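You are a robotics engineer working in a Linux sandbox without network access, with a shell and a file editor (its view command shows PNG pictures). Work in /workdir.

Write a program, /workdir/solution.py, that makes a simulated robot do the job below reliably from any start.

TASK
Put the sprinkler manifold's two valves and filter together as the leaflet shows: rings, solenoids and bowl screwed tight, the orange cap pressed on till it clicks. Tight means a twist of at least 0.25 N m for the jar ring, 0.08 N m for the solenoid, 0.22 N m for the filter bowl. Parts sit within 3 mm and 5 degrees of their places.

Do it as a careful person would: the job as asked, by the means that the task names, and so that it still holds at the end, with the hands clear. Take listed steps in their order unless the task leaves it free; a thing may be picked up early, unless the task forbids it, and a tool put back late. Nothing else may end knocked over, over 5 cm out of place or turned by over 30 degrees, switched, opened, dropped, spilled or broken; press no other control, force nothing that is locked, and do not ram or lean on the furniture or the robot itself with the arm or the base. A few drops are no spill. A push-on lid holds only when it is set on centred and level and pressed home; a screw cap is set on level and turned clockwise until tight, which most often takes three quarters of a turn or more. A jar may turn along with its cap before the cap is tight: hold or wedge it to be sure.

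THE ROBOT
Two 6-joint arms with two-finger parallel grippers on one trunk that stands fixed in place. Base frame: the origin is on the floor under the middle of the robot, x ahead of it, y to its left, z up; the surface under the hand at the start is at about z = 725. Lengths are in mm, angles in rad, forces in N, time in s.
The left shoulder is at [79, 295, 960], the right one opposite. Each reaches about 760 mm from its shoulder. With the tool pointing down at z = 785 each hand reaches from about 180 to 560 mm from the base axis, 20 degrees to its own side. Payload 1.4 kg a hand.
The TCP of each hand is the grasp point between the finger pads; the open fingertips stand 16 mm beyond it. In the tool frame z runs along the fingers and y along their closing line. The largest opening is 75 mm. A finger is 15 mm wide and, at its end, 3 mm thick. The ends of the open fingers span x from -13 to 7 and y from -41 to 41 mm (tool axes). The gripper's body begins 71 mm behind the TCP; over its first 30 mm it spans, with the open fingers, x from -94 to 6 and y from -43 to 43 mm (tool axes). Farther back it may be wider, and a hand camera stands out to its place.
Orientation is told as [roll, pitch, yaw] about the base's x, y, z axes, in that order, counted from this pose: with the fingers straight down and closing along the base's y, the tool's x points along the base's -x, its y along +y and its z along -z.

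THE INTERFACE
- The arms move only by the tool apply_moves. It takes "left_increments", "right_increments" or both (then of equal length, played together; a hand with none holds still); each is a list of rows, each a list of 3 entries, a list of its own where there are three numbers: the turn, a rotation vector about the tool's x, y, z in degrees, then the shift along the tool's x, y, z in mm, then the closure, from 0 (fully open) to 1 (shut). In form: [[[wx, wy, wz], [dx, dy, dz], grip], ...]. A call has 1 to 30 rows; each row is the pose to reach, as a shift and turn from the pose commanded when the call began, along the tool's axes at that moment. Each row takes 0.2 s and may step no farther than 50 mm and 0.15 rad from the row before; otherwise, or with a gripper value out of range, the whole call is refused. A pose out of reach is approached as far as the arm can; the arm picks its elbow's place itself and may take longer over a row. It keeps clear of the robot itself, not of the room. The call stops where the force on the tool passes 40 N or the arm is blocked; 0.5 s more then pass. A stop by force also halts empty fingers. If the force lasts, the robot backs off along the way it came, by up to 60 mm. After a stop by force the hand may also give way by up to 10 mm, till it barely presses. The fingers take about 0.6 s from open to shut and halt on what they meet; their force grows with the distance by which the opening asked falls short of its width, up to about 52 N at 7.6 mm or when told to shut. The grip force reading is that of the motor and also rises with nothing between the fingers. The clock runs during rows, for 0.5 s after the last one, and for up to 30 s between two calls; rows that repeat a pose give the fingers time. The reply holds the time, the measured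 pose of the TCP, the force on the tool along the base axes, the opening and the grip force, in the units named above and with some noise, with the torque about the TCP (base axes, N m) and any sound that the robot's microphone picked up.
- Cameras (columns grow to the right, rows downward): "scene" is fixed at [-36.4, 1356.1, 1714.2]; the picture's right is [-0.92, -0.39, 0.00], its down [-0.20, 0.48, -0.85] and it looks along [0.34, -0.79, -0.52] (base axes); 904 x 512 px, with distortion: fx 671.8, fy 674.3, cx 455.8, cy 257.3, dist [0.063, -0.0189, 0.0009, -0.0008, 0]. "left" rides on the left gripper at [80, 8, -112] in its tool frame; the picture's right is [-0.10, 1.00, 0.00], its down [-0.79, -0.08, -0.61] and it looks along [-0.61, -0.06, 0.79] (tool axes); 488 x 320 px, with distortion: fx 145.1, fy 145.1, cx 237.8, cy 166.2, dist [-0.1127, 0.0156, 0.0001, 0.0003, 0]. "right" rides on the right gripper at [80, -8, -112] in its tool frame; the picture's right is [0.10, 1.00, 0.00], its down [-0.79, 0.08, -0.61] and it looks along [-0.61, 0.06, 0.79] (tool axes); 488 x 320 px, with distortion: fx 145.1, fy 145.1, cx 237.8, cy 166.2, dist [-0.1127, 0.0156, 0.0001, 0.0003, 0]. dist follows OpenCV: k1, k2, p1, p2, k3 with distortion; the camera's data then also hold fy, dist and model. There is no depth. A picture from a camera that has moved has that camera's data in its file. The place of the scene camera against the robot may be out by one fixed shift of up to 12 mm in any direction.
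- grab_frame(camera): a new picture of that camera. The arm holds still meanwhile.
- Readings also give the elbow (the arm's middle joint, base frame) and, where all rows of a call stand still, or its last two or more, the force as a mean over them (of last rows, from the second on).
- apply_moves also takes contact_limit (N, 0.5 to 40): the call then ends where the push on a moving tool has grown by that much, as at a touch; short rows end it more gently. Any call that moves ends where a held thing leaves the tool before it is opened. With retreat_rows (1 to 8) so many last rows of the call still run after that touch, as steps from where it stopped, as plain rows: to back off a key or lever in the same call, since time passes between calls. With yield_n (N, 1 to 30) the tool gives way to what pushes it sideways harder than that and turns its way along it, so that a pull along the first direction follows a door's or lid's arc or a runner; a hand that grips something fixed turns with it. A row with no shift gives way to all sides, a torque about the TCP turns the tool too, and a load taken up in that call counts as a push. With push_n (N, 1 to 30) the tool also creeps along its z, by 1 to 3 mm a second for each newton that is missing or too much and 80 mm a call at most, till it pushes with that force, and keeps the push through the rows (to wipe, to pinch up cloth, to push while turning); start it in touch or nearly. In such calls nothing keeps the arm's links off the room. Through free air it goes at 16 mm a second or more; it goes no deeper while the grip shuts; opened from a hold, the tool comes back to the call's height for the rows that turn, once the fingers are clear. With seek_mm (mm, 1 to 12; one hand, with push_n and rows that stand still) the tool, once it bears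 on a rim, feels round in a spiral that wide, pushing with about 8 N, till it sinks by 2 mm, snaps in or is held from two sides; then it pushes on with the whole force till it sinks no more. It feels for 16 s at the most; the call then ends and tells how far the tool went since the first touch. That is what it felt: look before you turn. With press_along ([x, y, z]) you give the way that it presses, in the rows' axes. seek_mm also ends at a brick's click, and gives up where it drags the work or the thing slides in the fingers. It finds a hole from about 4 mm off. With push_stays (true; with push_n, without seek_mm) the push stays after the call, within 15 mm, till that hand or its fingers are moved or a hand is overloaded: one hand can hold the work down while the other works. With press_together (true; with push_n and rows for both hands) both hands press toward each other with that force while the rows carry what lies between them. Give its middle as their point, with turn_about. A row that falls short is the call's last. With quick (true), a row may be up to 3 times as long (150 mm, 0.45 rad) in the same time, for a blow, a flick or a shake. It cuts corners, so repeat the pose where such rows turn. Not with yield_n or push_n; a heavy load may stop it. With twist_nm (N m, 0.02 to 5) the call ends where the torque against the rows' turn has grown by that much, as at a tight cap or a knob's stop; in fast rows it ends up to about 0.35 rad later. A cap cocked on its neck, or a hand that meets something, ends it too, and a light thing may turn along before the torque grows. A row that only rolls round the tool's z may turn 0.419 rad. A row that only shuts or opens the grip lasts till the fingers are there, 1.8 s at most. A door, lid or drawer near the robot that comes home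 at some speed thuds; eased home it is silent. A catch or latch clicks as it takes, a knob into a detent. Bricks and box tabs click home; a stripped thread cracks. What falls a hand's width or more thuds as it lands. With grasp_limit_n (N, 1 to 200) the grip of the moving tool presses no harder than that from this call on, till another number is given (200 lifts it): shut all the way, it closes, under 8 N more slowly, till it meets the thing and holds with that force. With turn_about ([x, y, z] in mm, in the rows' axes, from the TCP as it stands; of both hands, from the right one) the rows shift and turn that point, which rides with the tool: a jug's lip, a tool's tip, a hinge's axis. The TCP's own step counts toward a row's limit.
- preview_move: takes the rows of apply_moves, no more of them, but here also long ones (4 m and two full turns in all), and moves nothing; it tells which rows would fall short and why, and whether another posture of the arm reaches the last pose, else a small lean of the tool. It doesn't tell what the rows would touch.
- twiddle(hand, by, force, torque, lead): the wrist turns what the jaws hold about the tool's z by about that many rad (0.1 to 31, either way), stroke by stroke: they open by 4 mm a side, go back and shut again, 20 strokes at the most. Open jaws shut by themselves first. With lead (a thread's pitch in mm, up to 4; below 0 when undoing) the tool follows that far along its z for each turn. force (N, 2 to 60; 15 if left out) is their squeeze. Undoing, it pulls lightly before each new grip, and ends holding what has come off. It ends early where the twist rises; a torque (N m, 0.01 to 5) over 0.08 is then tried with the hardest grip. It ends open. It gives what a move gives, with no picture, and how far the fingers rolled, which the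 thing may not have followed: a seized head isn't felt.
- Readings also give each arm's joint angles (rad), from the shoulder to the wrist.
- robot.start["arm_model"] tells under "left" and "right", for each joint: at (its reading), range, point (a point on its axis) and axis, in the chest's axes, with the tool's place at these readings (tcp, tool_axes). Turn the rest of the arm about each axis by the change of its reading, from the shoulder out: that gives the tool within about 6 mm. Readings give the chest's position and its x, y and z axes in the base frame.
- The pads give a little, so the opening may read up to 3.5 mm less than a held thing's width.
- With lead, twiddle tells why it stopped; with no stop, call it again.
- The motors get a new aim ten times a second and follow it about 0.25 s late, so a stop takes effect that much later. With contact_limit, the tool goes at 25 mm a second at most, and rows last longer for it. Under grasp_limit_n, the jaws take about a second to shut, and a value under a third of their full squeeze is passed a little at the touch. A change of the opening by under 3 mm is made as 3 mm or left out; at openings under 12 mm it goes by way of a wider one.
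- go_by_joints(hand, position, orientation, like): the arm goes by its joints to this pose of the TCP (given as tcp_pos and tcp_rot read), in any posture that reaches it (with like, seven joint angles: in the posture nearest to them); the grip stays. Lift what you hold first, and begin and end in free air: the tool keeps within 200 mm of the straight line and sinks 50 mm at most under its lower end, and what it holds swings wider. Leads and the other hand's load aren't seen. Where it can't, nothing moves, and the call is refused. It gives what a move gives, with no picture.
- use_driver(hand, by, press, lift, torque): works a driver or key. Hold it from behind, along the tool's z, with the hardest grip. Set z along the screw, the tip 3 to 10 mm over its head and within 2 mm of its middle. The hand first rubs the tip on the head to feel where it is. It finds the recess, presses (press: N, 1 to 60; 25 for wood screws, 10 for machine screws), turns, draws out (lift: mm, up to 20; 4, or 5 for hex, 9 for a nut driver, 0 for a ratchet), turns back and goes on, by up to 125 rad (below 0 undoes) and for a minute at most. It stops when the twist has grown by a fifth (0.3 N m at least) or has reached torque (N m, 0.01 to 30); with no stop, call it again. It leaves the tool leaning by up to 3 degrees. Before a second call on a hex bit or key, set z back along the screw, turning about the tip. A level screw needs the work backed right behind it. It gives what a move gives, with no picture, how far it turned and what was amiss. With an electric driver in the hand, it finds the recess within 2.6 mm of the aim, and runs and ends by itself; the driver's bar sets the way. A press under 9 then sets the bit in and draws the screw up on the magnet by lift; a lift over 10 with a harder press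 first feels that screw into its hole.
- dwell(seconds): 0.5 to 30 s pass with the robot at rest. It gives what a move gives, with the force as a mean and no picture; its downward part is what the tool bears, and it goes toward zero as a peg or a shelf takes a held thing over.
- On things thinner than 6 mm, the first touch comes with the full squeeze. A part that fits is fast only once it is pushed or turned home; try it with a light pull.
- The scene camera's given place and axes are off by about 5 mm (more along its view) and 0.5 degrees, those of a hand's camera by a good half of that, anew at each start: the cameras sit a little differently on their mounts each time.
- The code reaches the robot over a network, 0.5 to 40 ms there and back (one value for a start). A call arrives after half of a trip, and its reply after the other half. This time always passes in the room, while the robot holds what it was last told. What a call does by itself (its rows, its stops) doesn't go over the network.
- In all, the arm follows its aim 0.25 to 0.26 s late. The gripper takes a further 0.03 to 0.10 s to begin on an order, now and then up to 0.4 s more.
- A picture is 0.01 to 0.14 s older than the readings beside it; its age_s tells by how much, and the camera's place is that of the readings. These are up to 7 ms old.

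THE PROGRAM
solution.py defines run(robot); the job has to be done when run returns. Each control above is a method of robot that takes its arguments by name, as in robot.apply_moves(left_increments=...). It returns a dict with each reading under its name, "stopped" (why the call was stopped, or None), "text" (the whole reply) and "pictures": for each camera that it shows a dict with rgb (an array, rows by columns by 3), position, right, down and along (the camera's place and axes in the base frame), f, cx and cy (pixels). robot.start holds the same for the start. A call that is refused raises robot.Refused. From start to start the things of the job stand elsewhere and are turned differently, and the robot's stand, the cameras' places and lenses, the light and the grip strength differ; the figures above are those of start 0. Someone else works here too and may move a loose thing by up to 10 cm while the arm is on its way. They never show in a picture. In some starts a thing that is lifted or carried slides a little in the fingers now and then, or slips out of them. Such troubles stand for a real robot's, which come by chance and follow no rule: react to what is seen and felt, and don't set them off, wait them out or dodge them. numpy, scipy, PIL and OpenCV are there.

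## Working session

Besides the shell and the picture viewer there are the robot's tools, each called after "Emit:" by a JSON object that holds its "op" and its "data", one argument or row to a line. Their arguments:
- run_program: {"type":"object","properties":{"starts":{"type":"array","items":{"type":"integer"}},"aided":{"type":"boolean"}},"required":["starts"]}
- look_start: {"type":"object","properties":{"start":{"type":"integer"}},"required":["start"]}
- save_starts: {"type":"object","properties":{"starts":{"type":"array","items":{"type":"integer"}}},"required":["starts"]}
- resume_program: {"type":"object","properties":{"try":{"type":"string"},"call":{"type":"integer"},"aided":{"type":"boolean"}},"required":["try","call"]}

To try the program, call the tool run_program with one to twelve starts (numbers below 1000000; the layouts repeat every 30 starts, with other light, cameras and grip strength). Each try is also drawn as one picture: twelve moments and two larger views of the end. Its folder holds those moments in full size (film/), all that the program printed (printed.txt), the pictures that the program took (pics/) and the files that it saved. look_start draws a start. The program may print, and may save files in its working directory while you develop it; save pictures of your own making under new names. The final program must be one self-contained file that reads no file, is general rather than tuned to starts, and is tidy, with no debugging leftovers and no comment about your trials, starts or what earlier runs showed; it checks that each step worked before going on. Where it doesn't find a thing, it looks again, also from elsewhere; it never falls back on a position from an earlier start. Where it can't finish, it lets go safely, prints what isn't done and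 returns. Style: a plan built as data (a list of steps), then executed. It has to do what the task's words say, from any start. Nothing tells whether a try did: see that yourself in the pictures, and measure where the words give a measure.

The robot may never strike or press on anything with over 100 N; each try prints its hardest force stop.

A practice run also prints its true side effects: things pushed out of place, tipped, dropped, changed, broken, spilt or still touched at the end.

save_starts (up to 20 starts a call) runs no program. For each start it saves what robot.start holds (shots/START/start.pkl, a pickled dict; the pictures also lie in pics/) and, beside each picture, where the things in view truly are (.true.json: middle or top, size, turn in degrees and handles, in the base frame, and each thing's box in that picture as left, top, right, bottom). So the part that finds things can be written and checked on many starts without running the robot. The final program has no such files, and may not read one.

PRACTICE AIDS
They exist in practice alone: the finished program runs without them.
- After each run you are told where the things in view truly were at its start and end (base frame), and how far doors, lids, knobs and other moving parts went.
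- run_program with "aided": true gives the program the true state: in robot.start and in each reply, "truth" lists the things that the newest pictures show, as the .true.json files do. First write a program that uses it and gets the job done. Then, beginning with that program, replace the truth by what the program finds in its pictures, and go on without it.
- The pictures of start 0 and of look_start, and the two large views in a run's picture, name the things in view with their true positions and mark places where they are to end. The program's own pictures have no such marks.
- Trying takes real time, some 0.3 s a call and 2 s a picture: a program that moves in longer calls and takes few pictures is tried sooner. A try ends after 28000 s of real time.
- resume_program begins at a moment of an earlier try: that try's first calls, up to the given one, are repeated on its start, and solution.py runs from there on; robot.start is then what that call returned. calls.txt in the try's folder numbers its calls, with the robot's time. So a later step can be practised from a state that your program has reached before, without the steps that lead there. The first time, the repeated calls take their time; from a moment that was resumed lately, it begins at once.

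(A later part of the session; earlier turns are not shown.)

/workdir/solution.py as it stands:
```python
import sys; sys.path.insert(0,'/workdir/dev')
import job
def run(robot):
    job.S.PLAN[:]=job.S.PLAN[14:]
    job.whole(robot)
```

Emit:
{"op": "run_program", "data": {
  "starts": [7,104,143,100,134,3,53,120,5,110,12,17],
  "aided": true
}}

```text
start 7: the program ran to its end; ended at 458 s after 220 calls; force stops 0; side effects: none; picture: runs/033_start7/film.png
truly, at the start (base frame, mm): diaphragm middle [372.0, 209.0, 738.0], turned 92.0 degrees; spring middle [352.0, 110.0, 734.0], turned -113.0 degrees; bonnet middle [530.0, 330.0, 760.0], turned -90.0 degrees; plunger middle [474.0, -33.0, 752.0], turned 59.0 degrees; diaphragm middle [343.0, 284.0, 738.0], turned 17.0 degrees; spring middle [501.0, -33.0, 746.0], turned 110.0 degrees; bonnet middle [530.0, 254.0, 760.0], turned -90.0 degrees; plunger middle [502.0, -108.0, 752.0], turned -171.0 degrees; gasket middle [532.0, -162.0, 747.0], turned -90.0 degrees; filter screen middle [491.0, -237.0, 772.0], turned -27.0 degrees; jar ring middle [632.0, 364.0, 746.0], turned -73.0 degrees; solenoid middle [371.0, 80.0, 738.0], turned 179.0 degrees; jar ring middle [628.0, 246.0, 746.0], turned -90.0 degrees; solenoid middle [434.0, -69.0, 750.0], turned -62.0 degrees; filter bowl middle [614.0, -187.0, 759.0], turned 72.0 degrees; flush cap middle [420.0, -287.0, 737.0], turned 3.0 degrees
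truly, at the end (base frame, mm): diaphragm middle [372.0, 209.0, 738.0], turned 92.0 degrees; spring middle [352.0, 110.0, 734.0], turned -113.0 degrees; bonnet middle [530.0, 330.0, 760.0], turned -90.0 degrees; plunger middle [474.0, -33.0, 752.0], turned 59.0 degrees; diaphragm middle [343.0, 284.0, 738.0], turned 17.0 degrees; spring middle [501.0, -33.0, 746.0], turned 110.0 degrees; bonnet middle [530.0, 254.0, 760.0], turned -90.0 degrees; plunger middle [502.0, -108.0, 752.0], turned -171.0 degrees; gasket middle [532.0, -162.0, 747.0], turned -90.0 degrees; filter screen middle [491.0, -237.0, 772.0], turned -27.0 degrees; jar ring middle [632.0, 364.0, 746.0], turned -73.0 degrees; solenoid middle [371.0, 80.0, 738.0], turned 179.0 degrees; jar ring middle [628.0, 246.0, 746.0], turned -90.0 degrees; solenoid middle [435.0, -72.0, 750.0], turned -66.0 degrees; filter bowl middle [579.0, 135.0, 823.0], turned -99.0 degrees; flush cap middle [579.0, 135.0, 864.0], turned -154.0 degrees
orange cap, filter: the orange cap has moved
The valves and the filter are put together.

start 104: the program ran to its end; ended at 550 s after 290 calls; force stops 0; side effects: none; picture: runs/033_start104/film.png
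truly, at the start (base frame, mm): diaphragm middle [490.0, 230.0, 750.0], turned -90.0 degrees; spring middle [434.0, -100.0, 734.0], turned -24.0 degrees; bonnet middle [418.0, 249.0, 748.0], turned -8.0 degrees; plunger middle [400.0, -19.0, 740.0], turned -56.0 degrees; diaphragm middle [436.0, 124.0, 740.0], turned 76.0 degrees; spring middle [537.0, -137.0, 746.0], turned 100.0 degrees; bonnet middle [580.0, 154.0, 760.0], turned -90.0 degrees; plunger middle [481.0, -108.0, 752.0], turned 90.0 degrees; gasket middle [582.0, -262.0, 747.0], turned -90.0 degrees; filter screen middle [548.0, -322.0, 772.0], turned 141.0 degrees; jar ring middle [622.0, 240.0, 746.0], turned 62.0 degrees; solenoid middle [412.0, 31.0, 738.0], turned -123.0 degrees; jar ring middle [678.0, 146.0, 746.0], turned -90.0 degrees; solenoid middle [429.0, -339.0, 738.0], turned 173.0 degrees; filter bowl middle [672.0, -324.0, 759.0], turned 107.0 degrees; flush cap middle [414.0, -212.0, 732.0], turned -10.0 degrees
truly, at the end (base frame, mm): spring middle [434.0, -100.0, 734.0], turned -24.0 degrees; plunger middle [400.0, -19.0, 740.0], turned -56.0 degrees; diaphragm middle [436.0, 124.0, 740.0], turned 77.0 degrees; spring middle [537.0, -137.0, 746.0], turned 100.0 degrees; bonnet middle [580.0, 154.0, 760.0], turned -90.0 degrees; plunger middle [481.0, -108.0, 752.0], turned 90.0 degrees; gasket middle [582.0, -262.0, 747.0], turned -90.0 degrees; filter screen middle [548.0, -322.0, 772.0], turned 141.0 degrees; jar ring middle [622.0, 240.0, 746.0], turned 62.0 degrees; solenoid middle [412.0, 31.0, 738.0], turned -123.0 degrees; jar ring middle [678.0, 146.0, 746.0], turned -90.0 degrees; solenoid middle [429.0, -339.0, 738.0], turned 173.0 degrees; filter bowl middle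 [631.0, 36.0, 822.0], turned -125.0 degrees; flush cap middle [631.0, 36.0, 865.0], turned 27.0 degrees; yellow towel middle [545.0, 442.0, 749.0], its own corners [[653.0, 432.0, 730.0], [606.0, 531.0, 730.0], [445.0, 490.0, 774.0], [503.0, 324.0, 747.0]], 23% lying open; black tray middle [570.0, 450.0, 740.0], turned -90.0 degrees
orange cap, filter: the orange cap has moved
The valves and the filter are put together.

start 143: the program ran to its end; ended at 405 s after 207 calls; force stops 1, the hardest at 40 N; side effects: none; picture: runs/033_start143/film.png
truly, at the start (base frame, mm): diaphragm middle [377.0, 197.0, 738.0], turned -35.0 degrees; spring middle [412.0, -58.0, 746.0], turned -140.0 degrees; bonnet middle [461.0, 188.0, 760.0], turned 90.0 degrees; plunger middle [482.0, -192.0, 752.0], turned -143.0 degrees; diaphragm middle [361.0, 115.0, 738.0], turned -100.0 degrees; spring middle [370.0, -60.0, 734.0], turned -122.0 degrees; bonnet middle [530.0, 104.0, 760.0], turned -90.0 degrees; plunger middle [372.0, 14.0, 740.0], turned 115.0 degrees; gasket middle [532.0, -312.0, 747.0], turned -90.0 degrees; filter screen middle [560.0, -401.0, 772.0], turned -89.0 degrees; jar ring middle [615.0, 187.0, 746.0], turned 38.0 degrees; solenoid middle [414.0, -115.0, 750.0], turned 42.0 degrees; jar ring middle [628.0, 96.0, 746.0], turned -90.0 degrees; solenoid middle [371.0, -367.0, 738.0], turned 89.0 degrees; filter bowl middle [623.0, -378.0, 759.0], turned 49.0 degrees; flush cap middle [386.0, -309.0, 737.0], turned -88.0 degrees
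truly, at the end (base frame, mm): diaphragm middle [377.0, 197.0, 738.0], turned -35.0 degrees; spring middle [412.0, -58.0, 746.0], turned -140.0 degrees; bonnet middle [461.0, 188.0, 760.0], turned 90.0 degrees; plunger middle [482.0, -192.0, 752.0], turned -143.0 degrees; diaphragm middle [361.0, 115.0, 738.0], turned -100.0 degrees; spring middle [370.0, -60.0, 734.0], turned -122.0 degrees; bonnet middle [530.0, 104.0, 760.0], turned -90.0 degrees; plunger middle [372.0, 14.0, 740.0], turned 115.0 degrees; gasket middle [532.0, -312.0, 747.0], turned -90.0 degrees; filter screen middle [560.0, -401.0, 772.0], turned -89.0 degrees; jar ring middle [615.0, 187.0, 746.0], turned 38.0 degrees; solenoid middle [414.0, -116.0, 750.0], turned 42.0 degrees; jar ring middle [628.0, 96.0, 746.0], turned -90.0 degrees; solenoid middle [371.0, -367.0, 738.0], turned 89.0 degrees; filter bowl middle [579.0, -15.0, 822.0], turned -157.0 degrees; flush cap middle [579.0, -14.0, 865.0], turned 132.0 degrees
The valves and the filter are put together.

start 100: the program ran to its end; ended at 451 s after 225 calls; force stops 1, the hardest at 42 N; side effects: none; picture: runs/033_start100/film.png
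truly, at the start (base frame, mm): diaphragm middle [424.0, 273.0, 750.0], turned 176.0 degrees; spring middle [369.0, 129.0, 734.0], turned -114.0 degrees; bonnet middle [377.0, 198.0, 748.0], turned 81.0 degrees; plunger middle [408.0, -24.0, 752.0], turned -172.0 degrees; diaphragm middle [466.0, 213.0, 750.0], turned -98.0 degrees; spring middle [385.0, 81.0, 734.0], turned 38.0 degrees; bonnet middle [556.0, 205.0, 760.0], turned 81.0 degrees; plunger middle [508.0, -153.0, 752.0], turned 103.0 degrees; gasket middle [532.0, -212.0, 747.0], turned -90.0 degrees; filter screen middle [668.0, -304.0, 772.0], turned -65.0 degrees; jar ring middle [628.0, 282.0, 746.0], turned -90.0 degrees; solenoid middle [369.0, -26.0, 738.0], turned 123.0 degrees; jar ring middle [628.0, 196.0, 746.0], turned -90.0 degrees; solenoid middle [359.0, -257.0, 738.0], turned 160.0 degrees; filter bowl middle [582.0, -289.0, 759.0], turned 159.0 degrees; flush cap middle [369.0, -314.0, 732.0], turned 10.0 degrees
truly, at the end (base frame, mm): diaphragm middle [424.0, 273.0, 750.0], turned 175.0 degrees; spring middle [369.0, 129.0, 734.0], turned -114.0 degrees; bonnet middle [377.0, 198.0, 748.0], turned 81.0 degrees; plunger middle [408.0, -24.0, 752.0], turned -172.0 degrees; diaphragm middle [466.0, 213.0, 750.0], turned -98.0 degrees; spring middle [385.0, 81.0, 734.0], turned 38.0 degrees; bonnet middle [556.0, 205.0, 760.0], turned 80.0 degrees; plunger middle [508.0, -153.0, 752.0], turned 103.0 degrees; gasket middle [532.0, -212.0, 747.0], turned -90.0 degrees; filter screen middle [668.0, -304.0, 772.0], turned -65.0 degrees; jar ring middle [628.0, 282.0, 746.0], turned -90.0 degrees; solenoid middle [369.0, -26.0, 738.0], turned 123.0 degrees; jar ring middle [628.0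, 196.0, 746.0], turned -90.0 degrees; solenoid middle [306.0, -328.0, 738.0], turned 160.0 degrees; filter bowl middle [579.0, 86.0, 822.0], turned 158.0 degrees; flush cap middle [579.0, 86.0, 865.0], turned -96.0 degrees
The valves and the filter are put together.

start 134: the program ran to its end; ended at 404 s after 223 calls; force stops 0; side effects: none; picture: runs/033_start134/film.png
truly, at the start (base frame, mm): diaphragm middle [490.0, 230.0, 750.0], turned -90.0 degrees; spring middle [434.0, -100.0, 734.0], turned -24.0 degrees; bonnet middle [418.0, 249.0, 748.0], turned -8.0 degrees; plunger middle [400.0, -19.0, 740.0], turned -56.0 degrees; diaphragm middle [436.0, 124.0, 740.0], turned 76.0 degrees; spring middle [537.0, -137.0, 746.0], turned 100.0 degrees; bonnet middle [580.0, 154.0, 760.0], turned -90.0 degrees; plunger middle [481.0, -108.0, 752.0], turned 90.0 degrees; gasket middle [582.0, -262.0, 747.0], turned -90.0 degrees; filter screen middle [548.0, -322.0, 772.0], turned 141.0 degrees; jar ring middle [622.0, 240.0, 746.0], turned 62.0 degrees; solenoid middle [412.0, 31.0, 738.0], turned -123.0 degrees; jar ring middle [678.0, 146.0, 746.0], turned -90.0 degrees; solenoid middle [429.0, -339.0, 738.0], turned 173.0 degrees; filter bowl middle [672.0, -324.0, 759.0], turned 107.0 degrees; flush cap middle [414.0, -212.0, 732.0], turned -10.0 degrees
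truly, at the end (base frame, mm): diaphragm middle [490.0, 230.0, 750.0], turned -90.0 degrees; spring middle [434.0, -100.0, 734.0], turned -24.0 degrees; bonnet middle [418.0, 249.0, 748.0], turned -8.0 degrees; plunger middle [400.0, -19.0, 740.0], turned -56.0 degrees; diaphragm middle [436.0, 124.0, 740.0], turned 76.0 degrees; spring middle [537.0, -137.0, 746.0], turned 100.0 degrees; bonnet middle [580.0, 154.0, 760.0], turned -90.0 degrees; plunger middle [481.0, -108.0, 752.0], turned 90.0 degrees; gasket middle [582.0, -262.0, 747.0], turned -90.0 degrees; filter screen middle [548.0, -322.0, 772.0], turned 141.0 degrees; jar ring middle [622.0, 240.0, 746.0], turned 62.0 degrees; solenoid middle [412.0, 31.0, 738.0], turned -123.0 degrees; jar ring middle [678.0, 146.0, 746.0], turned -90.0 degrees; solenoid middle [429.0, -339.0, 738.0], turned 173.0 degrees; filter bowl middle [632.0, 36.0, 822.0], turned -130.0 degrees; flush cap middle [631.0, 36.0, 865.0], turned -73.0 degrees
The valves and the filter are put together.

start 3: the program ran to its end; ended at 441 s after 226 calls; force stops 0; side effects: none; picture: runs/033_start3/film.png
truly, at the start (base frame, mm): diaphragm middle [379.0, 219.0, 738.0], turned -36.0 degrees; spring middle [494.0, -141.0, 746.0], turned -97.0 degrees; bonnet middle [353.0, 134.0, 748.0], turned -159.0 degrees; plunger middle [348.0, -140.0, 740.0], turned 28.0 degrees; diaphragm middle [453.0, 223.0, 750.0], turned -179.0 degrees; spring middle [390.0, 43.0, 732.0], turned -90.0 degrees; bonnet middle [560.0, 154.0, 760.0], turned -94.0 degrees; plunger middle [366.0, -40.0, 740.0], turned 114.0 degrees; gasket middle [532.0, -262.0, 747.0], turned -90.0 degrees; filter screen middle [563.0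, -320.0, 772.0], turned -150.0 degrees; jar ring middle [628.0, 232.0, 746.0], turned -90.0 degrees; solenoid middle [421.0, -125.0, 750.0], turned -163.0 degrees; jar ring middle [628.0, 146.0, 746.0], turned -90.0 degrees; solenoid middle [458.0, -300.0, 750.0], turned 0.0 degrees; filter bowl middle [654.0, -354.0, 759.0], turned -103.0 degrees; flush cap middle [367.0, -200.0, 732.0], turned -35.0 degrees
truly, at the end (base frame, mm): diaphragm middle [379.0, 219.0, 738.0], turned -36.0 degrees; spring middle [494.0, -140.0, 746.0], turned -97.0 degrees; bonnet middle [353.0, 134.0, 748.0], turned -159.0 degrees; plunger middle [348.0, -140.0, 740.0], turned 28.0 degrees; spring middle [390.0, 43.0, 732.0], turned -90.0 degrees; bonnet middle [561.0, 155.0, 760.0], turned -94.0 degrees; plunger middle [366.0, -40.0, 740.0], turned 114.0 degrees; gasket middle [532.0, -261.0, 747.0], turned -90.0 degrees; filter screen middle [563.0, -319.0, 772.0], turned -150.0 degrees; jar ring middle [629.0, 233.0, 746.0], turned -90.0 degrees; solenoid middle [422.0, -127.0, 750.0], turned -79.0 degrees; jar ring middle [629.0, 147.0, 746.0], turned -90.0 degrees; solenoid middle [459.0, -297.0, 750.0], turned 66.0 degrees; filter bowl middle [581.0, 37.0, 822.0], turned -141.0 degrees; flush cap middle [581.0, 37.0, 864.0], turned 132.0 degrees; folded teal t-shirt middle [525.0, -527.0, 777.0], turned -90.0 degrees
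The valves and the filter are put together.

start 53: the program ran to its end; ended at 416 s after 214 calls; force stops 0; side effects: none; picture: runs/033_start53/film.png
truly, at the start (base frame, mm): diaphragm middle [377.0, 197.0, 738.0], turned -35.0 degrees; spring middle [412.0, -58.0, 746.0], turned -140.0 degrees; bonnet middle [461.0, 188.0, 760.0], turned 90.0 degrees; plunger middle [482.0, -192.0, 752.0], turned -143.0 degrees; diaphragm middle [361.0, 115.0, 738.0], turned -100.0 degrees; spring middle [370.0, -60.0, 734.0], turned -122.0 degrees; bonnet middle [530.0, 104.0, 760.0], turned -90.0 degrees; plunger middle [372.0, 14.0, 740.0], turned 115.0 degrees; gasket middle [532.0, -312.0, 747.0], turned -90.0 degrees; filter screen middle [560.0, -401.0, 772.0], turned -89.0 degrees; jar ring middle [615.0, 187.0, 746.0], turned 38.0 degrees; solenoid middle [414.0, -115.0, 750.0], turned 42.0 degrees; jar ring middle [628.0, 96.0, 746.0], turned -90.0 degrees; solenoid middle [371.0, -367.0, 738.0], turned 89.0 degrees; filter bowl middle [623.0, -378.0, 759.0], turned 49.0 degrees; flush cap middle [386.0, -309.0, 737.0], turned -88.0 degrees
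truly, at the end (base frame, mm): diaphragm middle [377.0, 197.0, 738.0], turned -35.0 degrees; spring middle [412.0, -58.0, 746.0], turned -140.0 degrees; bonnet middle [462.0, 188.0, 760.0], turned 90.0 degrees; plunger middle [482.0, -192.0, 752.0], turned -143.0 degrees; diaphragm middle [361.0, 115.0, 738.0], turned -100.0 degrees; spring middle [370.0, -60.0, 734.0], turned -122.0 degrees; bonnet middle [530.0, 104.0, 760.0], turned -90.0 degrees; plunger middle [372.0, 14.0, 740.0], turned 115.0 degrees; gasket middle [532.0, -312.0, 747.0], turned -90.0 degrees; filter screen middle [560.0, -401.0, 772.0], turned -89.0 degrees; jar ring middle [616.0, 187.0, 746.0], turned 38.0 degrees; solenoid middle [415.0, -115.0, 750.0], turned 42.0 degrees; jar ring middle [628.0, 96.0, 746.0], turned -90.0 degrees; solenoid middle [371.0, -367.0, 738.0], turned 89.0 degrees; filter bowl middle [579.0, -14.0, 822.0], turned 166.0 degrees; flush cap middle [579.0, -14.0, 865.0], turned 126.0 degrees
The valves and the filter are put together.

start 120: the program ran to its end; ended at 423 s after 237 calls; force stops 0; side effects: none; picture: runs/033_start120/film.png
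truly, at the start (base frame, mm): diaphragm middle [408.0, 271.0, 738.0], turned -171.0 degrees; spring middle [407.0, 39.0, 734.0], turned 52.0 degrees; bonnet middle [580.0, 330.0, 760.0], turned -90.0 degrees; plunger middle [406.0, 100.0, 740.0], turned -96.0 degrees; diaphragm middle [473.0, 296.0, 750.0], turned -147.0 degrees; spring middle [432.0, 1.0, 734.0], turned 141.0 degrees; bonnet middle [580.0, 254.0, 760.0], turned -90.0 degrees; plunger middle [545.0, -107.0, 752.0], turned -152.0 degrees; gasket middle [582.0, -162.0, 747.0], turned -90.0 degrees; filter screen middle [552.0, -231.0, 772.0], turned 149.0 degrees; jar ring middle [701.0, 350.0, 746.0], turned 174.0 degrees; solenoid middle [413.0, 179.0, 738.0], turned -179.0 degrees; jar ring middle [678.0, 246.0, 746.0], turned -90.0 degrees; solenoid middle [390.0, -174.0, 738.0], turned -83.0 degrees; filter bowl middle [721.0, -233.0, 756.0], turned -18.0 degrees; flush cap middle [464.0, -208.0, 744.0], turned 41.0 degrees
truly, at the end (base frame, mm): spring middle [407.0, 39.0, 734.0], turned 52.0 degrees; bonnet middle [580.0, 330.0, 760.0], turned -90.0 degrees; plunger middle [406.0, 100.0, 740.0], turned -96.0 degrees; spring middle [432.0, 1.0, 734.0], turned 141.0 degrees; bonnet middle [580.0, 254.0, 760.0], turned -90.0 degrees; plunger middle [545.0, -107.0, 752.0], turned -152.0 degrees; gasket middle [582.0, -162.0, 747.0], turned -90.0 degrees; filter screen middle [552.0, -231.0, 772.0], turned 149.0 degrees; jar ring middle [701.0, 350.0, 746.0], turned 174.0 degrees; solenoid middle [413.0, 179.0, 738.0], turned -179.0 degrees; jar ring middle [678.0, 246.0, 746.0], turned -90.0 degrees; solenoid middle [390.0, -174.0, 738.0], turned -83.0 degrees; filter bowl middle [631.0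, 135.0, 822.0], turned 2.0 degrees; flush cap middle [631.0, 135.0, 864.0], turned 70.0 degrees; folded teal t-shirt middle [576.0, -427.0, 777.0], turned -90.0 degrees; folded teal t-shirt middle [580.0, -432.0, 756.0], turned -89.0 degrees
The valves and the filter are put together.

start 5: the program ran to its end; ended at 517 s after 261 calls; force stops 0; side effects: irr cap is still touched; picture: runs/033_start5/film.png
truly, at the start (base frame, mm): diaphragm middle [514.0, 292.0, 750.0], turned 52.0 degrees; spring middle [460.0, -25.0, 746.0], turned 39.0 degrees; bonnet middle [423.0, 336.0, 748.0], turned -38.0 degrees; plunger middle [417.0, 129.0, 740.0], turned 61.0 degrees; diaphragm middle [429.0, 240.0, 738.0], turned 123.0 degrees; spring middle [398.0, 61.0, 734.0], turned -60.0 degrees; bonnet middle [580.0, 254.0, 760.0], turned -90.0 degrees; plunger middle [440.0, 162.0, 740.0], turned -115.0 degrees; gasket middle [582.0, -162.0, 747.0], turned -90.0 degrees; filter screen middle [673.0, -259.0, 772.0], turned 170.0 degrees; jar ring middle [684.0, 369.0, 746.0], turned 83.0 degrees; solenoid middle [400.0, 12.0, 738.0], turned -104.0 degrees; jar ring middle [678.0, 246.0, 746.0], turned -90.0 degrees; solenoid middle [463.0, -97.0, 750.0], turned 10.0 degrees; filter bowl middle [701.0, -173.0, 759.0], turned 161.0 degrees; flush cap middle [472.0, -140.0, 744.0], turned 12.0 degrees
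truly, at the end (base frame, mm): diaphragm middle [514.0, 292.0, 750.0], turned 52.0 degrees; spring middle [460.0, -25.0, 746.0], turned 39.0 degrees; bonnet middle [423.0, 336.0, 748.0], turned -38.0 degrees; plunger middle [417.0, 129.0, 740.0], turned 61.0 degrees; diaphragm middle [429.0, 240.0, 738.0], turned 123.0 degrees; spring middle [398.0, 61.0, 734.0], turned -60.0 degrees; bonnet middle [580.0, 254.0, 760.0], turned -90.0 degrees; plunger middle [440.0, 162.0, 740.0], turned -115.0 degrees; gasket middle [582.0, -162.0, 747.0], turned -90.0 degrees; filter screen middle [673.0, -259.0, 772.0], turned 170.0 degrees; jar ring middle [684.0, 369.0, 746.0], turned 83.0 degrees; solenoid middle [400.0, 12.0, 738.0], turned -104.0 degrees; jar ring middle [678.0, 246.0, 746.0], turned -90.0 degrees; solenoid middle [464.0, -99.0, 750.0], turned -79.0 degrees; filter bowl middle [644.0, 136.0, 829.0], turned 144.0 degrees; flush cap middle [648.0, 134.0, 870.0], turned -8.0 degrees
orange cap, filter: the orange cap has moved
orange cap, filter: the fingers missed the orange cap
orange cap, filter: cannot convert float NaN to integer
Given up: cannot convert float NaN to integer. Not done: orange cap (filter)

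start 110: the program ran to its end; ended at 396 s after 207 calls; force stops 0; side effects: none; picture: runs/033_start110/film.png
truly, at the start (base frame, mm): diaphragm middle [461.0, 256.0, 750.0], turned -3.0 degrees; spring middle [375.0, 130.0, 732.0], turned 91.0 degrees; bonnet middle [436.0, 336.0, 760.0], turned 93.0 degrees; plunger middle [387.0, 148.0, 740.0], turned 8.0 degrees; diaphragm middle [373.0, 288.0, 738.0], turned -84.0 degrees; spring middle [344.0, 83.0, 734.0], turned 43.0 degrees; bonnet middle [530.0, 254.0, 760.0], turned -90.0 degrees; plunger middle [415.0, 174.0, 752.0], turned 166.0 degrees; gasket middle [532.0, -162.0, 747.0], turned -90.0 degrees; filter screen middle [477.0, -259.0, 772.0], turned 29.0 degrees; jar ring middle [645.0, 363.0, 746.0], turned -173.0 degrees; solenoid middle [346.0, 27.0, 738.0], turned 172.0 degrees; jar ring middle [628.0, 246.0, 746.0], turned -90.0 degrees; solenoid middle [335.0, -167.0, 738.0], turned -99.0 degrees; filter bowl middle [623.0, -217.0, 759.0], turned 9.0 degrees; flush cap middle [366.0, -239.0, 732.0], turned 127.0 degrees
truly, at the end (base frame, mm): diaphragm middle [462.0, 256.0, 750.0], turned -3.0 degrees; spring middle [375.0, 130.0, 732.0], turned 91.0 degrees; bonnet middle [437.0, 336.0, 760.0], turned 92.0 degrees; plunger middle [387.0, 148.0, 740.0], turned 8.0 degrees; diaphragm middle [373.0, 288.0, 738.0], turned -84.0 degrees; spring middle [344.0, 83.0, 734.0], turned 43.0 degrees; bonnet middle [531.0, 254.0, 760.0], turned -90.0 degrees; plunger middle [416.0, 174.0, 752.0], turned 166.0 degrees; gasket middle [533.0, -162.0, 747.0], turned -90.0 degrees; filter screen middle [478.0, -259.0, 772.0], turned 29.0 degrees; jar ring middle [646.0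, 363.0, 746.0], turned -173.0 degrees; solenoid middle [346.0, 27.0, 738.0], turned 172.0 degrees; jar ring middle [629.0, 246.0, 746.0], turned -90.0 degrees; solenoid middle [335.0, -167.0, 738.0], turned -99.0 degrees; filter bowl middle [581.0, 137.0, 823.0], turned 173.0 degrees; flush cap middle [581.0, 137.0, 864.0], turned 171.0 degrees
The valves and the filter are put together.

start 12: the program ran to its end; ended at 436 s after 223 calls; force stops 0; side effects: none; picture: runs/033_start12/film.png
truly, at the start (base frame, mm): diaphragm middle [348.0, 244.0, 738.0], turned -10.0 degrees; spring middle [387.0, 29.0, 734.0], turned 126.0 degrees; bonnet middle [497.0, 300.0, 760.0], turned -33.0 degrees; plunger middle [345.0, -70.0, 740.0], turned 69.0 degrees; diaphragm middle [345.0, 172.0, 738.0], turned 45.0 degrees; spring middle [356.0, 116.0, 734.0], turned 1.0 degrees; bonnet middle [513.0, 217.0, 760.0], turned -71.0 degrees; plunger middle [418.0, 107.0, 752.0], turned -171.0 degrees; gasket middle [532.0, -212.0, 747.0], turned -90.0 degrees; filter screen middle [529.0, -263.0, 772.0], turned -168.0 degrees; jar ring middle [628.0, 282.0, 746.0], turned -90.0 degrees; solenoid middle [384.0, -52.0, 744.0], turned 178.0 degrees; jar ring middle [628.0, 196.0, 746.0], turned -90.0 degrees; solenoid middle [421.0, -103.0, 750.0], turned -53.0 degrees; filter bowl middle [580.0, -308.0, 756.0], turned -172.0 degrees; flush cap middle [429.0, -213.0, 744.0], turned 160.0 degrees
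truly, at the end (base frame, mm): spring middle [387.0, 29.0, 734.0], turned 126.0 degrees; bonnet middle [498.0, 300.0, 760.0], turned -33.0 degrees; plunger middle [345.0, -70.0, 740.0], turned 69.0 degrees; spring middle [356.0, 116.0, 734.0], turned 1.0 degrees; bonnet middle [514.0, 217.0, 760.0], turned -71.0 degrees; plunger middle [418.0, 106.0, 752.0], turned -171.0 degrees; gasket middle [533.0, -213.0, 747.0], turned -90.0 degrees; filter screen middle [529.0, -263.0, 772.0], turned -168.0 degrees; jar ring middle [629.0, 282.0, 746.0], turned -90.0 degrees; solenoid middle [309.0, -81.0, 738.0], turned 95.0 degrees; jar ring middle [629.0, 196.0, 746.0], turned -90.0 degrees; solenoid middle [422.0, -104.0, 750.0], turned -53.0 degrees; filter bowl middle [581.0, 85.0, 822.0], turned 157.0 degrees; flush cap middle [581.0, 85.0, 864.0], turned 177.0 degrees; yellow towel middle [494.0, 492.0, 749.0], its own corners [[603.0, 483.0, 730.0], [556.0, 581.0, 730.0], [395.0, 540.0, 774.0], [452.0, 374.0, 747.0]], 23% lying open; folded teal t-shirt middle [526.0, -477.0, 777.0], turned -90.0 degrees
The valves and the filter are put together.

start 17: the program ran to its end; ended at 431 s after 235 calls; force stops 0; side effects: none; picture: runs/033_start17/film.png
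truly, at the start (base frame, mm): diaphragm middle [452.0, 111.0, 750.0], turned 96.0 degrees; spring middle [360.0, -32.0, 734.0], turned 178.0 degrees; bonnet middle [377.0, 163.0, 748.0], turned -132.0 degrees; plunger middle [342.0, -100.0, 740.0], turned 81.0 degrees; diaphragm middle [376.0, 72.0, 738.0], turned -34.0 degrees; spring middle [482.0, -273.0, 746.0], turned -73.0 degrees; bonnet middle [530.0, 104.0, 760.0], turned -90.0 degrees; plunger middle [364.0, -106.0, 740.0], turned 159.0 degrees; gasket middle [532.0, -312.0, 747.0], turned -90.0 degrees; filter screen middle [570.0, -412.0, 772.0], turned -127.0 degrees; jar ring middle [496.0, 211.0, 746.0], turned 48.0 degrees; solenoid middle [334.0, 15.0, 738.0], turned -141.0 degrees; jar ring middle [628.0, 96.0, 746.0], turned -90.0 degrees; solenoid middle [349.0, -313.0, 738.0], turned -134.0 degrees; filter bowl middle [665.0, -342.0, 756.0], turned 74.0 degrees; flush cap middle [403.0, -348.0, 744.0], turned 169.0 degrees
truly, at the end (base frame, mm): diaphragm middle [452.0, 111.0, 750.0], turned 95.0 degrees; spring middle [360.0, -32.0, 734.0], turned 178.0 degrees; plunger middle [342.0, -100.0, 740.0], turned 81.0 degrees; diaphragm middle [376.0, 72.0, 738.0], turned -34.0 degrees; spring middle [482.0, -273.0, 746.0], turned -73.0 degrees; bonnet middle [530.0, 104.0, 760.0], turned -90.0 degrees; plunger middle [364.0, -106.0, 740.0], turned 159.0 degrees; gasket middle [532.0, -312.0, 747.0], turned -90.0 degrees; filter screen middle [570.0, -412.0, 772.0], turned -127.0 degrees; jar ring middle [496.0, 211.0, 746.0], turned 49.0 degrees; solenoid middle [334.0, 15.0, 738.0], turned -141.0 degrees; jar ring middle [628.0, 96.0, 746.0], turned -90.0 degrees; solenoid middle [349.0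, -313.0, 738.0], turned -134.0 degrees; filter bowl middle [580.0, -14.0, 822.0], turned -109.0 degrees; flush cap middle [580.0, -14.0, 864.0], turned -119.0 degrees; yellow towel middle [495.0, 392.0, 749.0], its own corners [[603.0, 382.0, 730.0], [556.0, 481.0, 730.0], [395.0, 440.0, 774.0], [453.0, 274.0, 747.0]], 23% lying open
filter bowl, filter: the hand is held back
The valves and the filter are put together.
```

```bash
cd /workdir; cp tmp/clean_v9.py solution.py; for s in 7 104 143 100 134 3 53 120 5 110 12 17; do echo "== $s"; grep -E "sought|TROUBLE|stopped " runs/033_start$s/trace.txt | cut -c1-300; done
```

```text
== 7
162 TROUBLE orange cap Missed('the orange cap has moved') reach_for<grasp<take<bring
209 sought [  1.51   6.06 110.64  -9.38  -7.78] lag [0. 0. 0.] the right tool went since the first touch: [0.8, 0.8, -2.0]
== 104
227 TROUBLE orange cap Missed('the orange cap has moved') reach_for<grasp<take<bring
275 stopped left stopped in row 2 (left hand): it sank and bears again, or is held from two sides; the comm
275 sought [  3.31  -1.35 120.26  -3.04   1.46] lag [0. 0. 0.] the left tool went since the first touch: [1.6, -0.2, -8.9] stopped in row 2 (left hand): it sank and bears again, or is held from two sides; the commanded pose is now the measured one
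== 143
191 sought [ -2.76   0.22 119.61  -4.06  -6.42] lag [0. 0. 0.] the right tool went since the first touch: [-3.6, -0.9, 2.1]
197 stopped right stopped in row 6 (right hand): the force on the tool passed its limit at 40 N (the reading
197 press 30 [2.21 1.25 1.81] ['stops so far: 1, the hardest at 40 N', 'stopped in row 6 (right hand): the force on the tool passed its limit at 40 N (the readings are from after the stop); the commanded pose is now the measured one']
== 100
209 sought [  1.32   0.51 117.94  -8.46   3.96] lag [0. 0. 0.] the left tool went since the first touch: [-1.0, 1.4, -1.8]
215 stopped left stopped in row 4 (left hand): the force on the tool passed its limit at 42 N (the readings
215 press 30 [5.65 0.25 2.6 ] ['stops so far: 1, the hardest at 42 N', 'stopped in row 4 (left hand): the force on the tool passed its limit at 42 N (the readings are from after the stop); the commanded pose is now the measured one']
== 134
208 stopped left stopped in row 2 (left hand): it sank and bears again, or is held from two sides; the comm
208 sought [  2.89  -1.51 122.66  -5.17   1.75] lag [0. 0. 0.] the left tool went since the first touch: [0.3, 0.3, -7.4] stopped in row 2 (left hand): it sank and bears again, or is held from two sides; the commanded pose is now the measured one
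== 3
211 stopped right stopped in row 2 (right hand): it sank and bears again, or is held from two sides; the com
211 sought [  3.39   4.06 118.1   -8.34  -4.  ] lag [0. 0. 0.] the right tool went since the first touch: [0.3, 0.3, -2.7] heard: snap stopped in row 2 (right hand): it sank and bears again, or is held from two sides; the commanded pose is now the measured one
== 53
198 sought [ -1.95   4.73 118.4   -0.94  -5.25] lag [0. 0. 0.] the right tool went since the first touch: [-0.7, 0.0, 0.4]
204 stopped right stopped in row 6 (right hand): the arm was blocked (hand on something outside); the comman
204 press 30 [ 0.39 -0.3   1.52] ['stops so far: 1', 'stopped in row 6 (right hand): the arm was blocked (hand on something outside); the commanded pose is now the measured one']
== 120
224 stopped left stopped in row 2 (left hand): it sank and bears again, or is held from two sides; the comm
224 sought [  1.51  -1.41 120.71  -0.39   0.22] lag [0. 0. 0.] the left tool went since the first touch: [1.0, -0.2, -6.9] stopped in row 2 (left hand): it sank and bears again, or is held from two sides; the commanded pose is now the measured one
== 5
195 sought [ -2.24   1.15 117.86  -7.52   1.74] lag [0. 0. 0.] the left tool went since the first touch: [-3.2, 0.4, 0.0]
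213 TROUBLE orange cap Missed('the orange cap has moved') reach_for<grasp<take<bring
224 stopped left stopped in row 1 (left hand): the held thing left the tool; the commanded pose is now the 
224 TROUBLE orange cap Missed('the fingers missed the orange cap') grasp<take<bring
251 sought [  3.18   2.38 132.46  -2.79   2.54] lag [0. 0. 0.] the left tool went since the first touch: [-1.8, -0.4, -0.7]
261 stopped left out of reach
261 sought [nan nan nan nan nan] lag [nan nan nan] the left tool went since the first touch: [11.4, 0.7, 0.4]
261 TROUBLE orange cap ValueError('cannot convert float NaN to integer') straight<back_off<seek<put_in<bring
== 110
192 stopped left stopped in row 2 (left hand): it sank and bears again, or is held from two sides; the comm
192 sought [  2.18   0.89 118.97  -1.02   1.18] lag [0. 0. 0.] the left tool went since the first touch: [0.4, 0.3, -1.3] heard: snap stopped in row 2 (left hand): it sank and bears again, or is held from two sides; the commanded pose is now the measured one
== 12
207 stopped left stopped in row 2 (left hand): it sank and bears again, or is held from two sides; the comm
207 sought [  7.19   0.08 119.23  -7.31   2.77] lag [0. 0. 0.] the left tool went since the first touch: [3.4, 0.3, -9.6] heard: snap stopped in row 2 (left hand): it sank and bears again, or is held from two sides; the commanded pose is now the measured one
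== 17
81 TROUBLE filter bowl Trouble('the hand is held back') home_in<home_in<hover<insert<put_in<bring<bring
224 stopped right stopped in row 2 (right hand): it sank and bears again, or is held from two sides; the com
224 sought [  0.47   0.18 119.91  -0.44  -0.13] lag [0. 0. 0.] the right tool went since the first touch: [0.2, -0.3, -8.6] stopped in row 2 (right hand): it sank and bears again, or is held from two sides; the commanded pose is now the measured one
```

```bash
cd /workdir; awk '/BEGIN 1 /{f=1} f' runs/033_start5/trace.txt | cut -c1-260 | head -120
```

```text
164 BEGIN 1 orange cap filter t 0
167 look right share 0.57 fits 1 step [-0.09 -0.02 -0.16  1.01 -0.41  0.22] man [0.08 0.07 0.46]
169 look right share 0.63 fits 1 step [ 0.2   0.22  0.07 -0.36 -1.33  0.58] man [ 0.11 -0.04  0.27]
169 examine orange cap (-118,-190,7.1) t0 q0.82 sh0.44 e1.00 TRUE t0 err(0.3,0.0,0.1)
169 STEP orange cap filter [318.05   0.    -0.35] 0
169 plan orange cap [('left', 40, 6.4, [-0.0, 0.0, 1.0, 619.8, 142.3, 864.0])]
174 look left share 0.64 fits 1 step [ 0.11 -0.19  0.3   0.71  0.44  0.43] man [0.14 0.06 0.26]
174 reach orange cap (-118,-190,7.1) t0 q0.44 sh0.34 e1.00 rival0.8 d0.2 TRUE t0 err(0.1,0.2,0.1)
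174 refit orange cap 3 [ 0.2  -0.19 -0.    0.21  0.04 -0.32] 0.43
175 miss [-0.09 -0.18 -0.92 -3.05 -0.63 -0.52]
176 miss [ 0.17  0.19 -0.21 -1.14  0.55 -1.05]
177 miss [ 0.02  0.12  0.02 -0.35  0.36  0.75]
178 shut 22.7 23.6 32.0
179 look left share 0.58 fits 1 step [-0.01  0.09 -0.08  1.13  1.1  -0.42] man [ 0.18 -0.09  0.35]
183 look left share 0.48 fits 1 step [-0.05 -0.02 -0.11 -0.11 -0.94  0.7 ] man [ 0.14 -0.58  0.07]
184 look right share 0.59 fits 1 step [ 0.06 -0.27  0.23 -0.68  1.16  1.53] man [-0.01 -0.4   0.36]
184 guide [-0.27 -0.28 -0.24]
184 guide [-0.06 -0.02 -0.1 ]
184 hold [ -1. -12. -12.  -6.  -6.  -6.  -6.]  [ 0.16 -0.71  0.14 -0.22]
184 held err [ 0.13 -0.11  0.08] tilt 0 1
185 miss [-0.05 -0.14  0.03  1.44 -0.87 -2.66]
186 miss [ 0.11  0.17 -0.33  0.65 -1.    0.56]
187 miss [ 0.11  0.16 -0.33 -0.26 -0.22  0.12]
188 look left share 0.47 fits 1 step [-0.03 -0.07 -0.07  0.25 -0.08  0.44] man [ 0.04 -0.58  0.35]
189 look right share 0.59 fits 1 step [-0.01 -0.07 -0.04 -0.1   0.15  0.11] man [-0.04 -0.52  0.5 ]
189 guide [-0.2  -0.19 -0.27]
189 guide [-0.06 -0.14 -0.44]
189 hold [ -3. -12. -12.  -8.  -9.  -9.  -9.]  [ 0.07 -0.69 -0.01 -0.19]
189 held err [0.05 0.35 0.28] tilt 0 1
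190 miss [ 0.25  0.14 -0.24  0.32  0.1   2.52]
191 miss [-0.09  0.12 -0.34 -0.97 -0.24 -1.29]
192 miss [-0.14 -0.05 -0.46  0.5  -0.5  -0.82]
193 miss [ 0.06 -0.07 -0.18  0.19 -1.31 -0.02]
193 entry [ -0.19   1.31 134.51   0.07   0.06] lag [ 1.28 -2.26 -1.12]
195 sought [ -2.24   1.15 117.86  -7.52   1.74] lag [0. 0. 0.] the left tool went since the first touch: [-3.2, 0.4, 0.0]
196 press 5 [-1.09 -0.3  -1.42] []
197 press 10 [-0.84  0.22 -3.3 ] []
198 press 15 [-1.05  0.35 -5.52] ['heard: snap']
203 look left share 0.35 fits 1 step [ 0.02 -0.2  -0.08  0.24 -1.47 -1.18] man [ 0.07  0.21 -1.27]
204 look right share 0.37 fits 1 step [ 0.07  0.28 -0.17  1.64 -1.83 -0.41] man [-0.    0.26  1.26]
204 examine orange cap (27,87,132.0) t84 q0.53 sh0.29 e0.77 TRUE t7 err(2.6,-1.9,-1.0)
208 look left share 0.2 fits 3 step [0. 0. 0. 0. 0. 0.] man [-0.    0.26  1.26]
210 look left share 0.28 fits 2 step [-1.09 -0.76 -0.84 -2.21 13.32 -0.27] man [-0.02  0.29  1.05]
210 examine orange cap (40,88,141.6) t70 q0.36 sh0.16 e0.84 TRUE t5 err(-16.6,10.5,9.6)
210 STEP orange cap filter [  0.48  70.06 134.1 ] 0
210 plan orange cap [('left', 40, 1.0, [-0.0, 0.0, 1.0, 620.3, 143.0, 864.0])]
213 look left share 0.4 fits 1 step [ 0.38 -0.38  0.34  0.52 -0.85  2.65] man [0.05 0.41 1.25]
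213 reach orange cap (41,88,141.6) t70 q-0.28 sh0.03 e0.56 rival7542.0 d0.5 TRUE t5 err(-16.5,11.0,9.6)
213 TROUBLE orange cap Missed('the orange cap has moved') reach_for<grasp<take<bring
213 route 9 -1.27 [[10.73 14.  ]
 [14.   14.  ]]
215 look left share 0.2 fits 3 step [ 0.  0.  0. -0. -0.  0.] man [0.05 0.41 1.25]
217 look left share 0.23 fits 3 step [ 0.  0.  0. -0. -0. -0.] man [0.05 0.41 1.25]
217 examine orange cap (54,78,131.8) t56 q0.31 sh0.20 e0.85 TRUE t5 err(-2.6,1.0,-0.2)
217 STEP orange cap filter [ 16.86  55.85 124.34] 0
217 plan orange cap [('left', 35, 6.3, [-0.0, 0.0, 1.0, 620.3, 143.3, 864.0])]
220 look left share 0.11 fits 3 step [ 0.  0.  0.  0. -0. -0.] man [0.05 0.41 1.25]
220 reach orange cap (55,79,130.8) t55 q0.00 sh0.26 e0.72 rival2.0 d1.2 TRUE t5 err(-2.2,1.5,-1.2)
220 refit orange cap 3 [ 0.03 -0.01  0.02  0.33  0.14 -0.08] 0.21
221 miss [ 0.4   0.3   0.32 -0.38  4.34 -2.04]
222 miss [ 0.58  0.18  0.7  -0.02  3.45 -1.33]
223 miss [ 0.49  0.37  0.6  -0.71  2.13 -0.61]
224 stopped left stopped in row 1 (left hand): the held thing left the tool; the commanded pose is now the 
224 shut 0.0 23.6 0.0
224 TROUBLE orange cap Missed('the fingers missed the orange cap') grasp<take<bring
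227 look left share 0.17 fits 3 step [ 0.  0.  0. -0.  0. -0.] man [0.05 0.41 1.25]
229 look left share 0.18 fits 3 step [0. 0. 0. 0. 0. 0.] man [0.05 0.41 1.25]
229 examine orange cap (57,85,135.4) t49 q0.30 sh0.19 e0.84 TRUE t6 err(-2.5,1.6,2.4)
229 STEP orange cap filter [ 16.41  48.96 127.9 ] 0
229 plan orange cap [('left', 35, 6.3, [-0.0, 0.0, 1.0, 620.3, 143.3, 864.0])]
233 look left share 0.22 fits 3 step [ 0.  0.  0. -0.  0.  0.] man [0.05 0.41 1.25]
233 reach orange cap (57,84,133.6) t48 q0.07 sh0.22 e0.83 rival0.0 d2.1 TRUE t6 err(-1.6,1.2,0.6)
233 refit orange cap 3 [ 0.02 -0.01  0.01  0.64 -0.06 -0.29] 0.18
234 miss [ 0.27 -0.01 -0.1   1.57  0.37 -0.59]
235 miss [-0.08  0.02 -0.16 -1.12 -0.64 -0.55]
236 shut 24.8 23.6 33.4
237 look left share 0.2 fits 3 step [0. 0. 0. 0. 0. 0.] man [0.05 0.41 1.25]
241 look left share 0.22 fits 3 step [ 0.  0.  0.  0.  0. -0.] man [0.05 0.41 1.25]
242 look right share 0.26 fits 2 step [-0.    0.13  0.44 -1.96  3.29 -0.2 ] man [-0.19 -1.54 -1.43]
242 guide [ 0.08 -0.47  0.52]
242 guide [-0.1   0.15  0.28]
242 hold [ -9. -15. -12. -13. -14. -15. -16.]  [-0.04 -0.01  0.2   0.09]
242 held err [-2.35 -0.35 10.11] tilt 1 1
243 miss [-0.77  0.61 -0.4  -1.76 -4.21  1.1 ]
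244 miss [-0.64 -0.27 -0.28  0.47 -3.23  1.08]
245 miss [-0.23 -0.19  0.15  0.16 -1.46  0.04]
246 miss [-0.    0.15  0.1  -1.45 -1.39 -1.27]
247 look left share 0.22 fits 3 step [0. 0. 0. 0. 0. 0.] man [-0.19 -1.54 -1.43]
248 look right share 0.27 fits 2 step [ 0.   -0.12 -0.01 -0.72  0.18 -0.53] man [-0.18  0.7  -0.23]
248 guide [-0.46 -0.5  -0.47]
248 guide [ 0.3  -0.14 -0.04]
248 hold [-10. -16. -13. -14. -14. -15. -17.]  [-0.03  0.    0.4   0.11]
248 held err [-2.79  0.01 11.25] tilt 0 3
249 miss [ 0.12 -0.02  0.01 -0.09  0.1  -0.95]
249 entry [  0.09  -0.09 135.45   0.02   0.12] lag [-1.04 -3.62 -0.1 ]
251 sought [  3.18   2.38 132.46  -2.79   2.54] lag [0. 0. 0.] the left tool went since the first touch: [-1.8, -0.4, -0.7]
253 miss [ 0.41 -0.55  0.44  1.02  0.82  1.39]
254 look left share 0.23 fits 3 step [ 0.  0.  0. -0.  0. -0.] man [-0.18  0.7  -0.23]
255 look right share 0.28 fits 2 step [ 0.04 -0.11 -0.03 -0.32 -0.35 -0.26] man [-0.02  1.83  2.01]
255 guide [0.74 1.08 0.5 ]
255 guide [ 0.91 -0.49 -0.29]
255 hold [-10. -15. -13. -14. -15. -16. -17.]  [-0.05 -0.29 -0.61  0.15]
255 held err [-3.07 -0.12  8.76] tilt 1 3
256 miss [ 0.64 -0.31  0.33  0.13  2.64  0.04]
257 miss [ 0.36 -0.39  0.28  0.55  2.35  0.23]
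258 miss [ 0.32 -0.5   0.16  1.54  0.41  0.25]
259 miss [ 0.36  0.02  0.3  -0.    2.22  0.54]
259 entry [ -0.01  -2.2  133.97  -0.02   0.36] lag [0.   1.67 1.87]
261 stopped left out of reach
261 sought [nan nan nan nan nan] lag [nan nan nan] the left tool went since the first touch: [11.4, 0.7, 0.4]
261 TROUBLE orange cap ValueError('cannot convert float NaN to integer') straight<back_off<seek<put_in<bring
261 CRASH Traceback (most recent call last):
  File "/workdir/dev/job.py", line 39, in whole
    try: S.run(R)
         ~~~~~^^^
  File "/workdir/src/k_job.py", line 217, in run
    free_hands(bench)
    ~~~~~~~~~~^^^^^^^
  File "/workdir/src/k_job.py", line 133, in free_hands
    arm.straight(moved(arm.aim, (lowered(arm.part.kind, pose, floor) - pose)[:3, 3]), 8, contact_limit=12)
```

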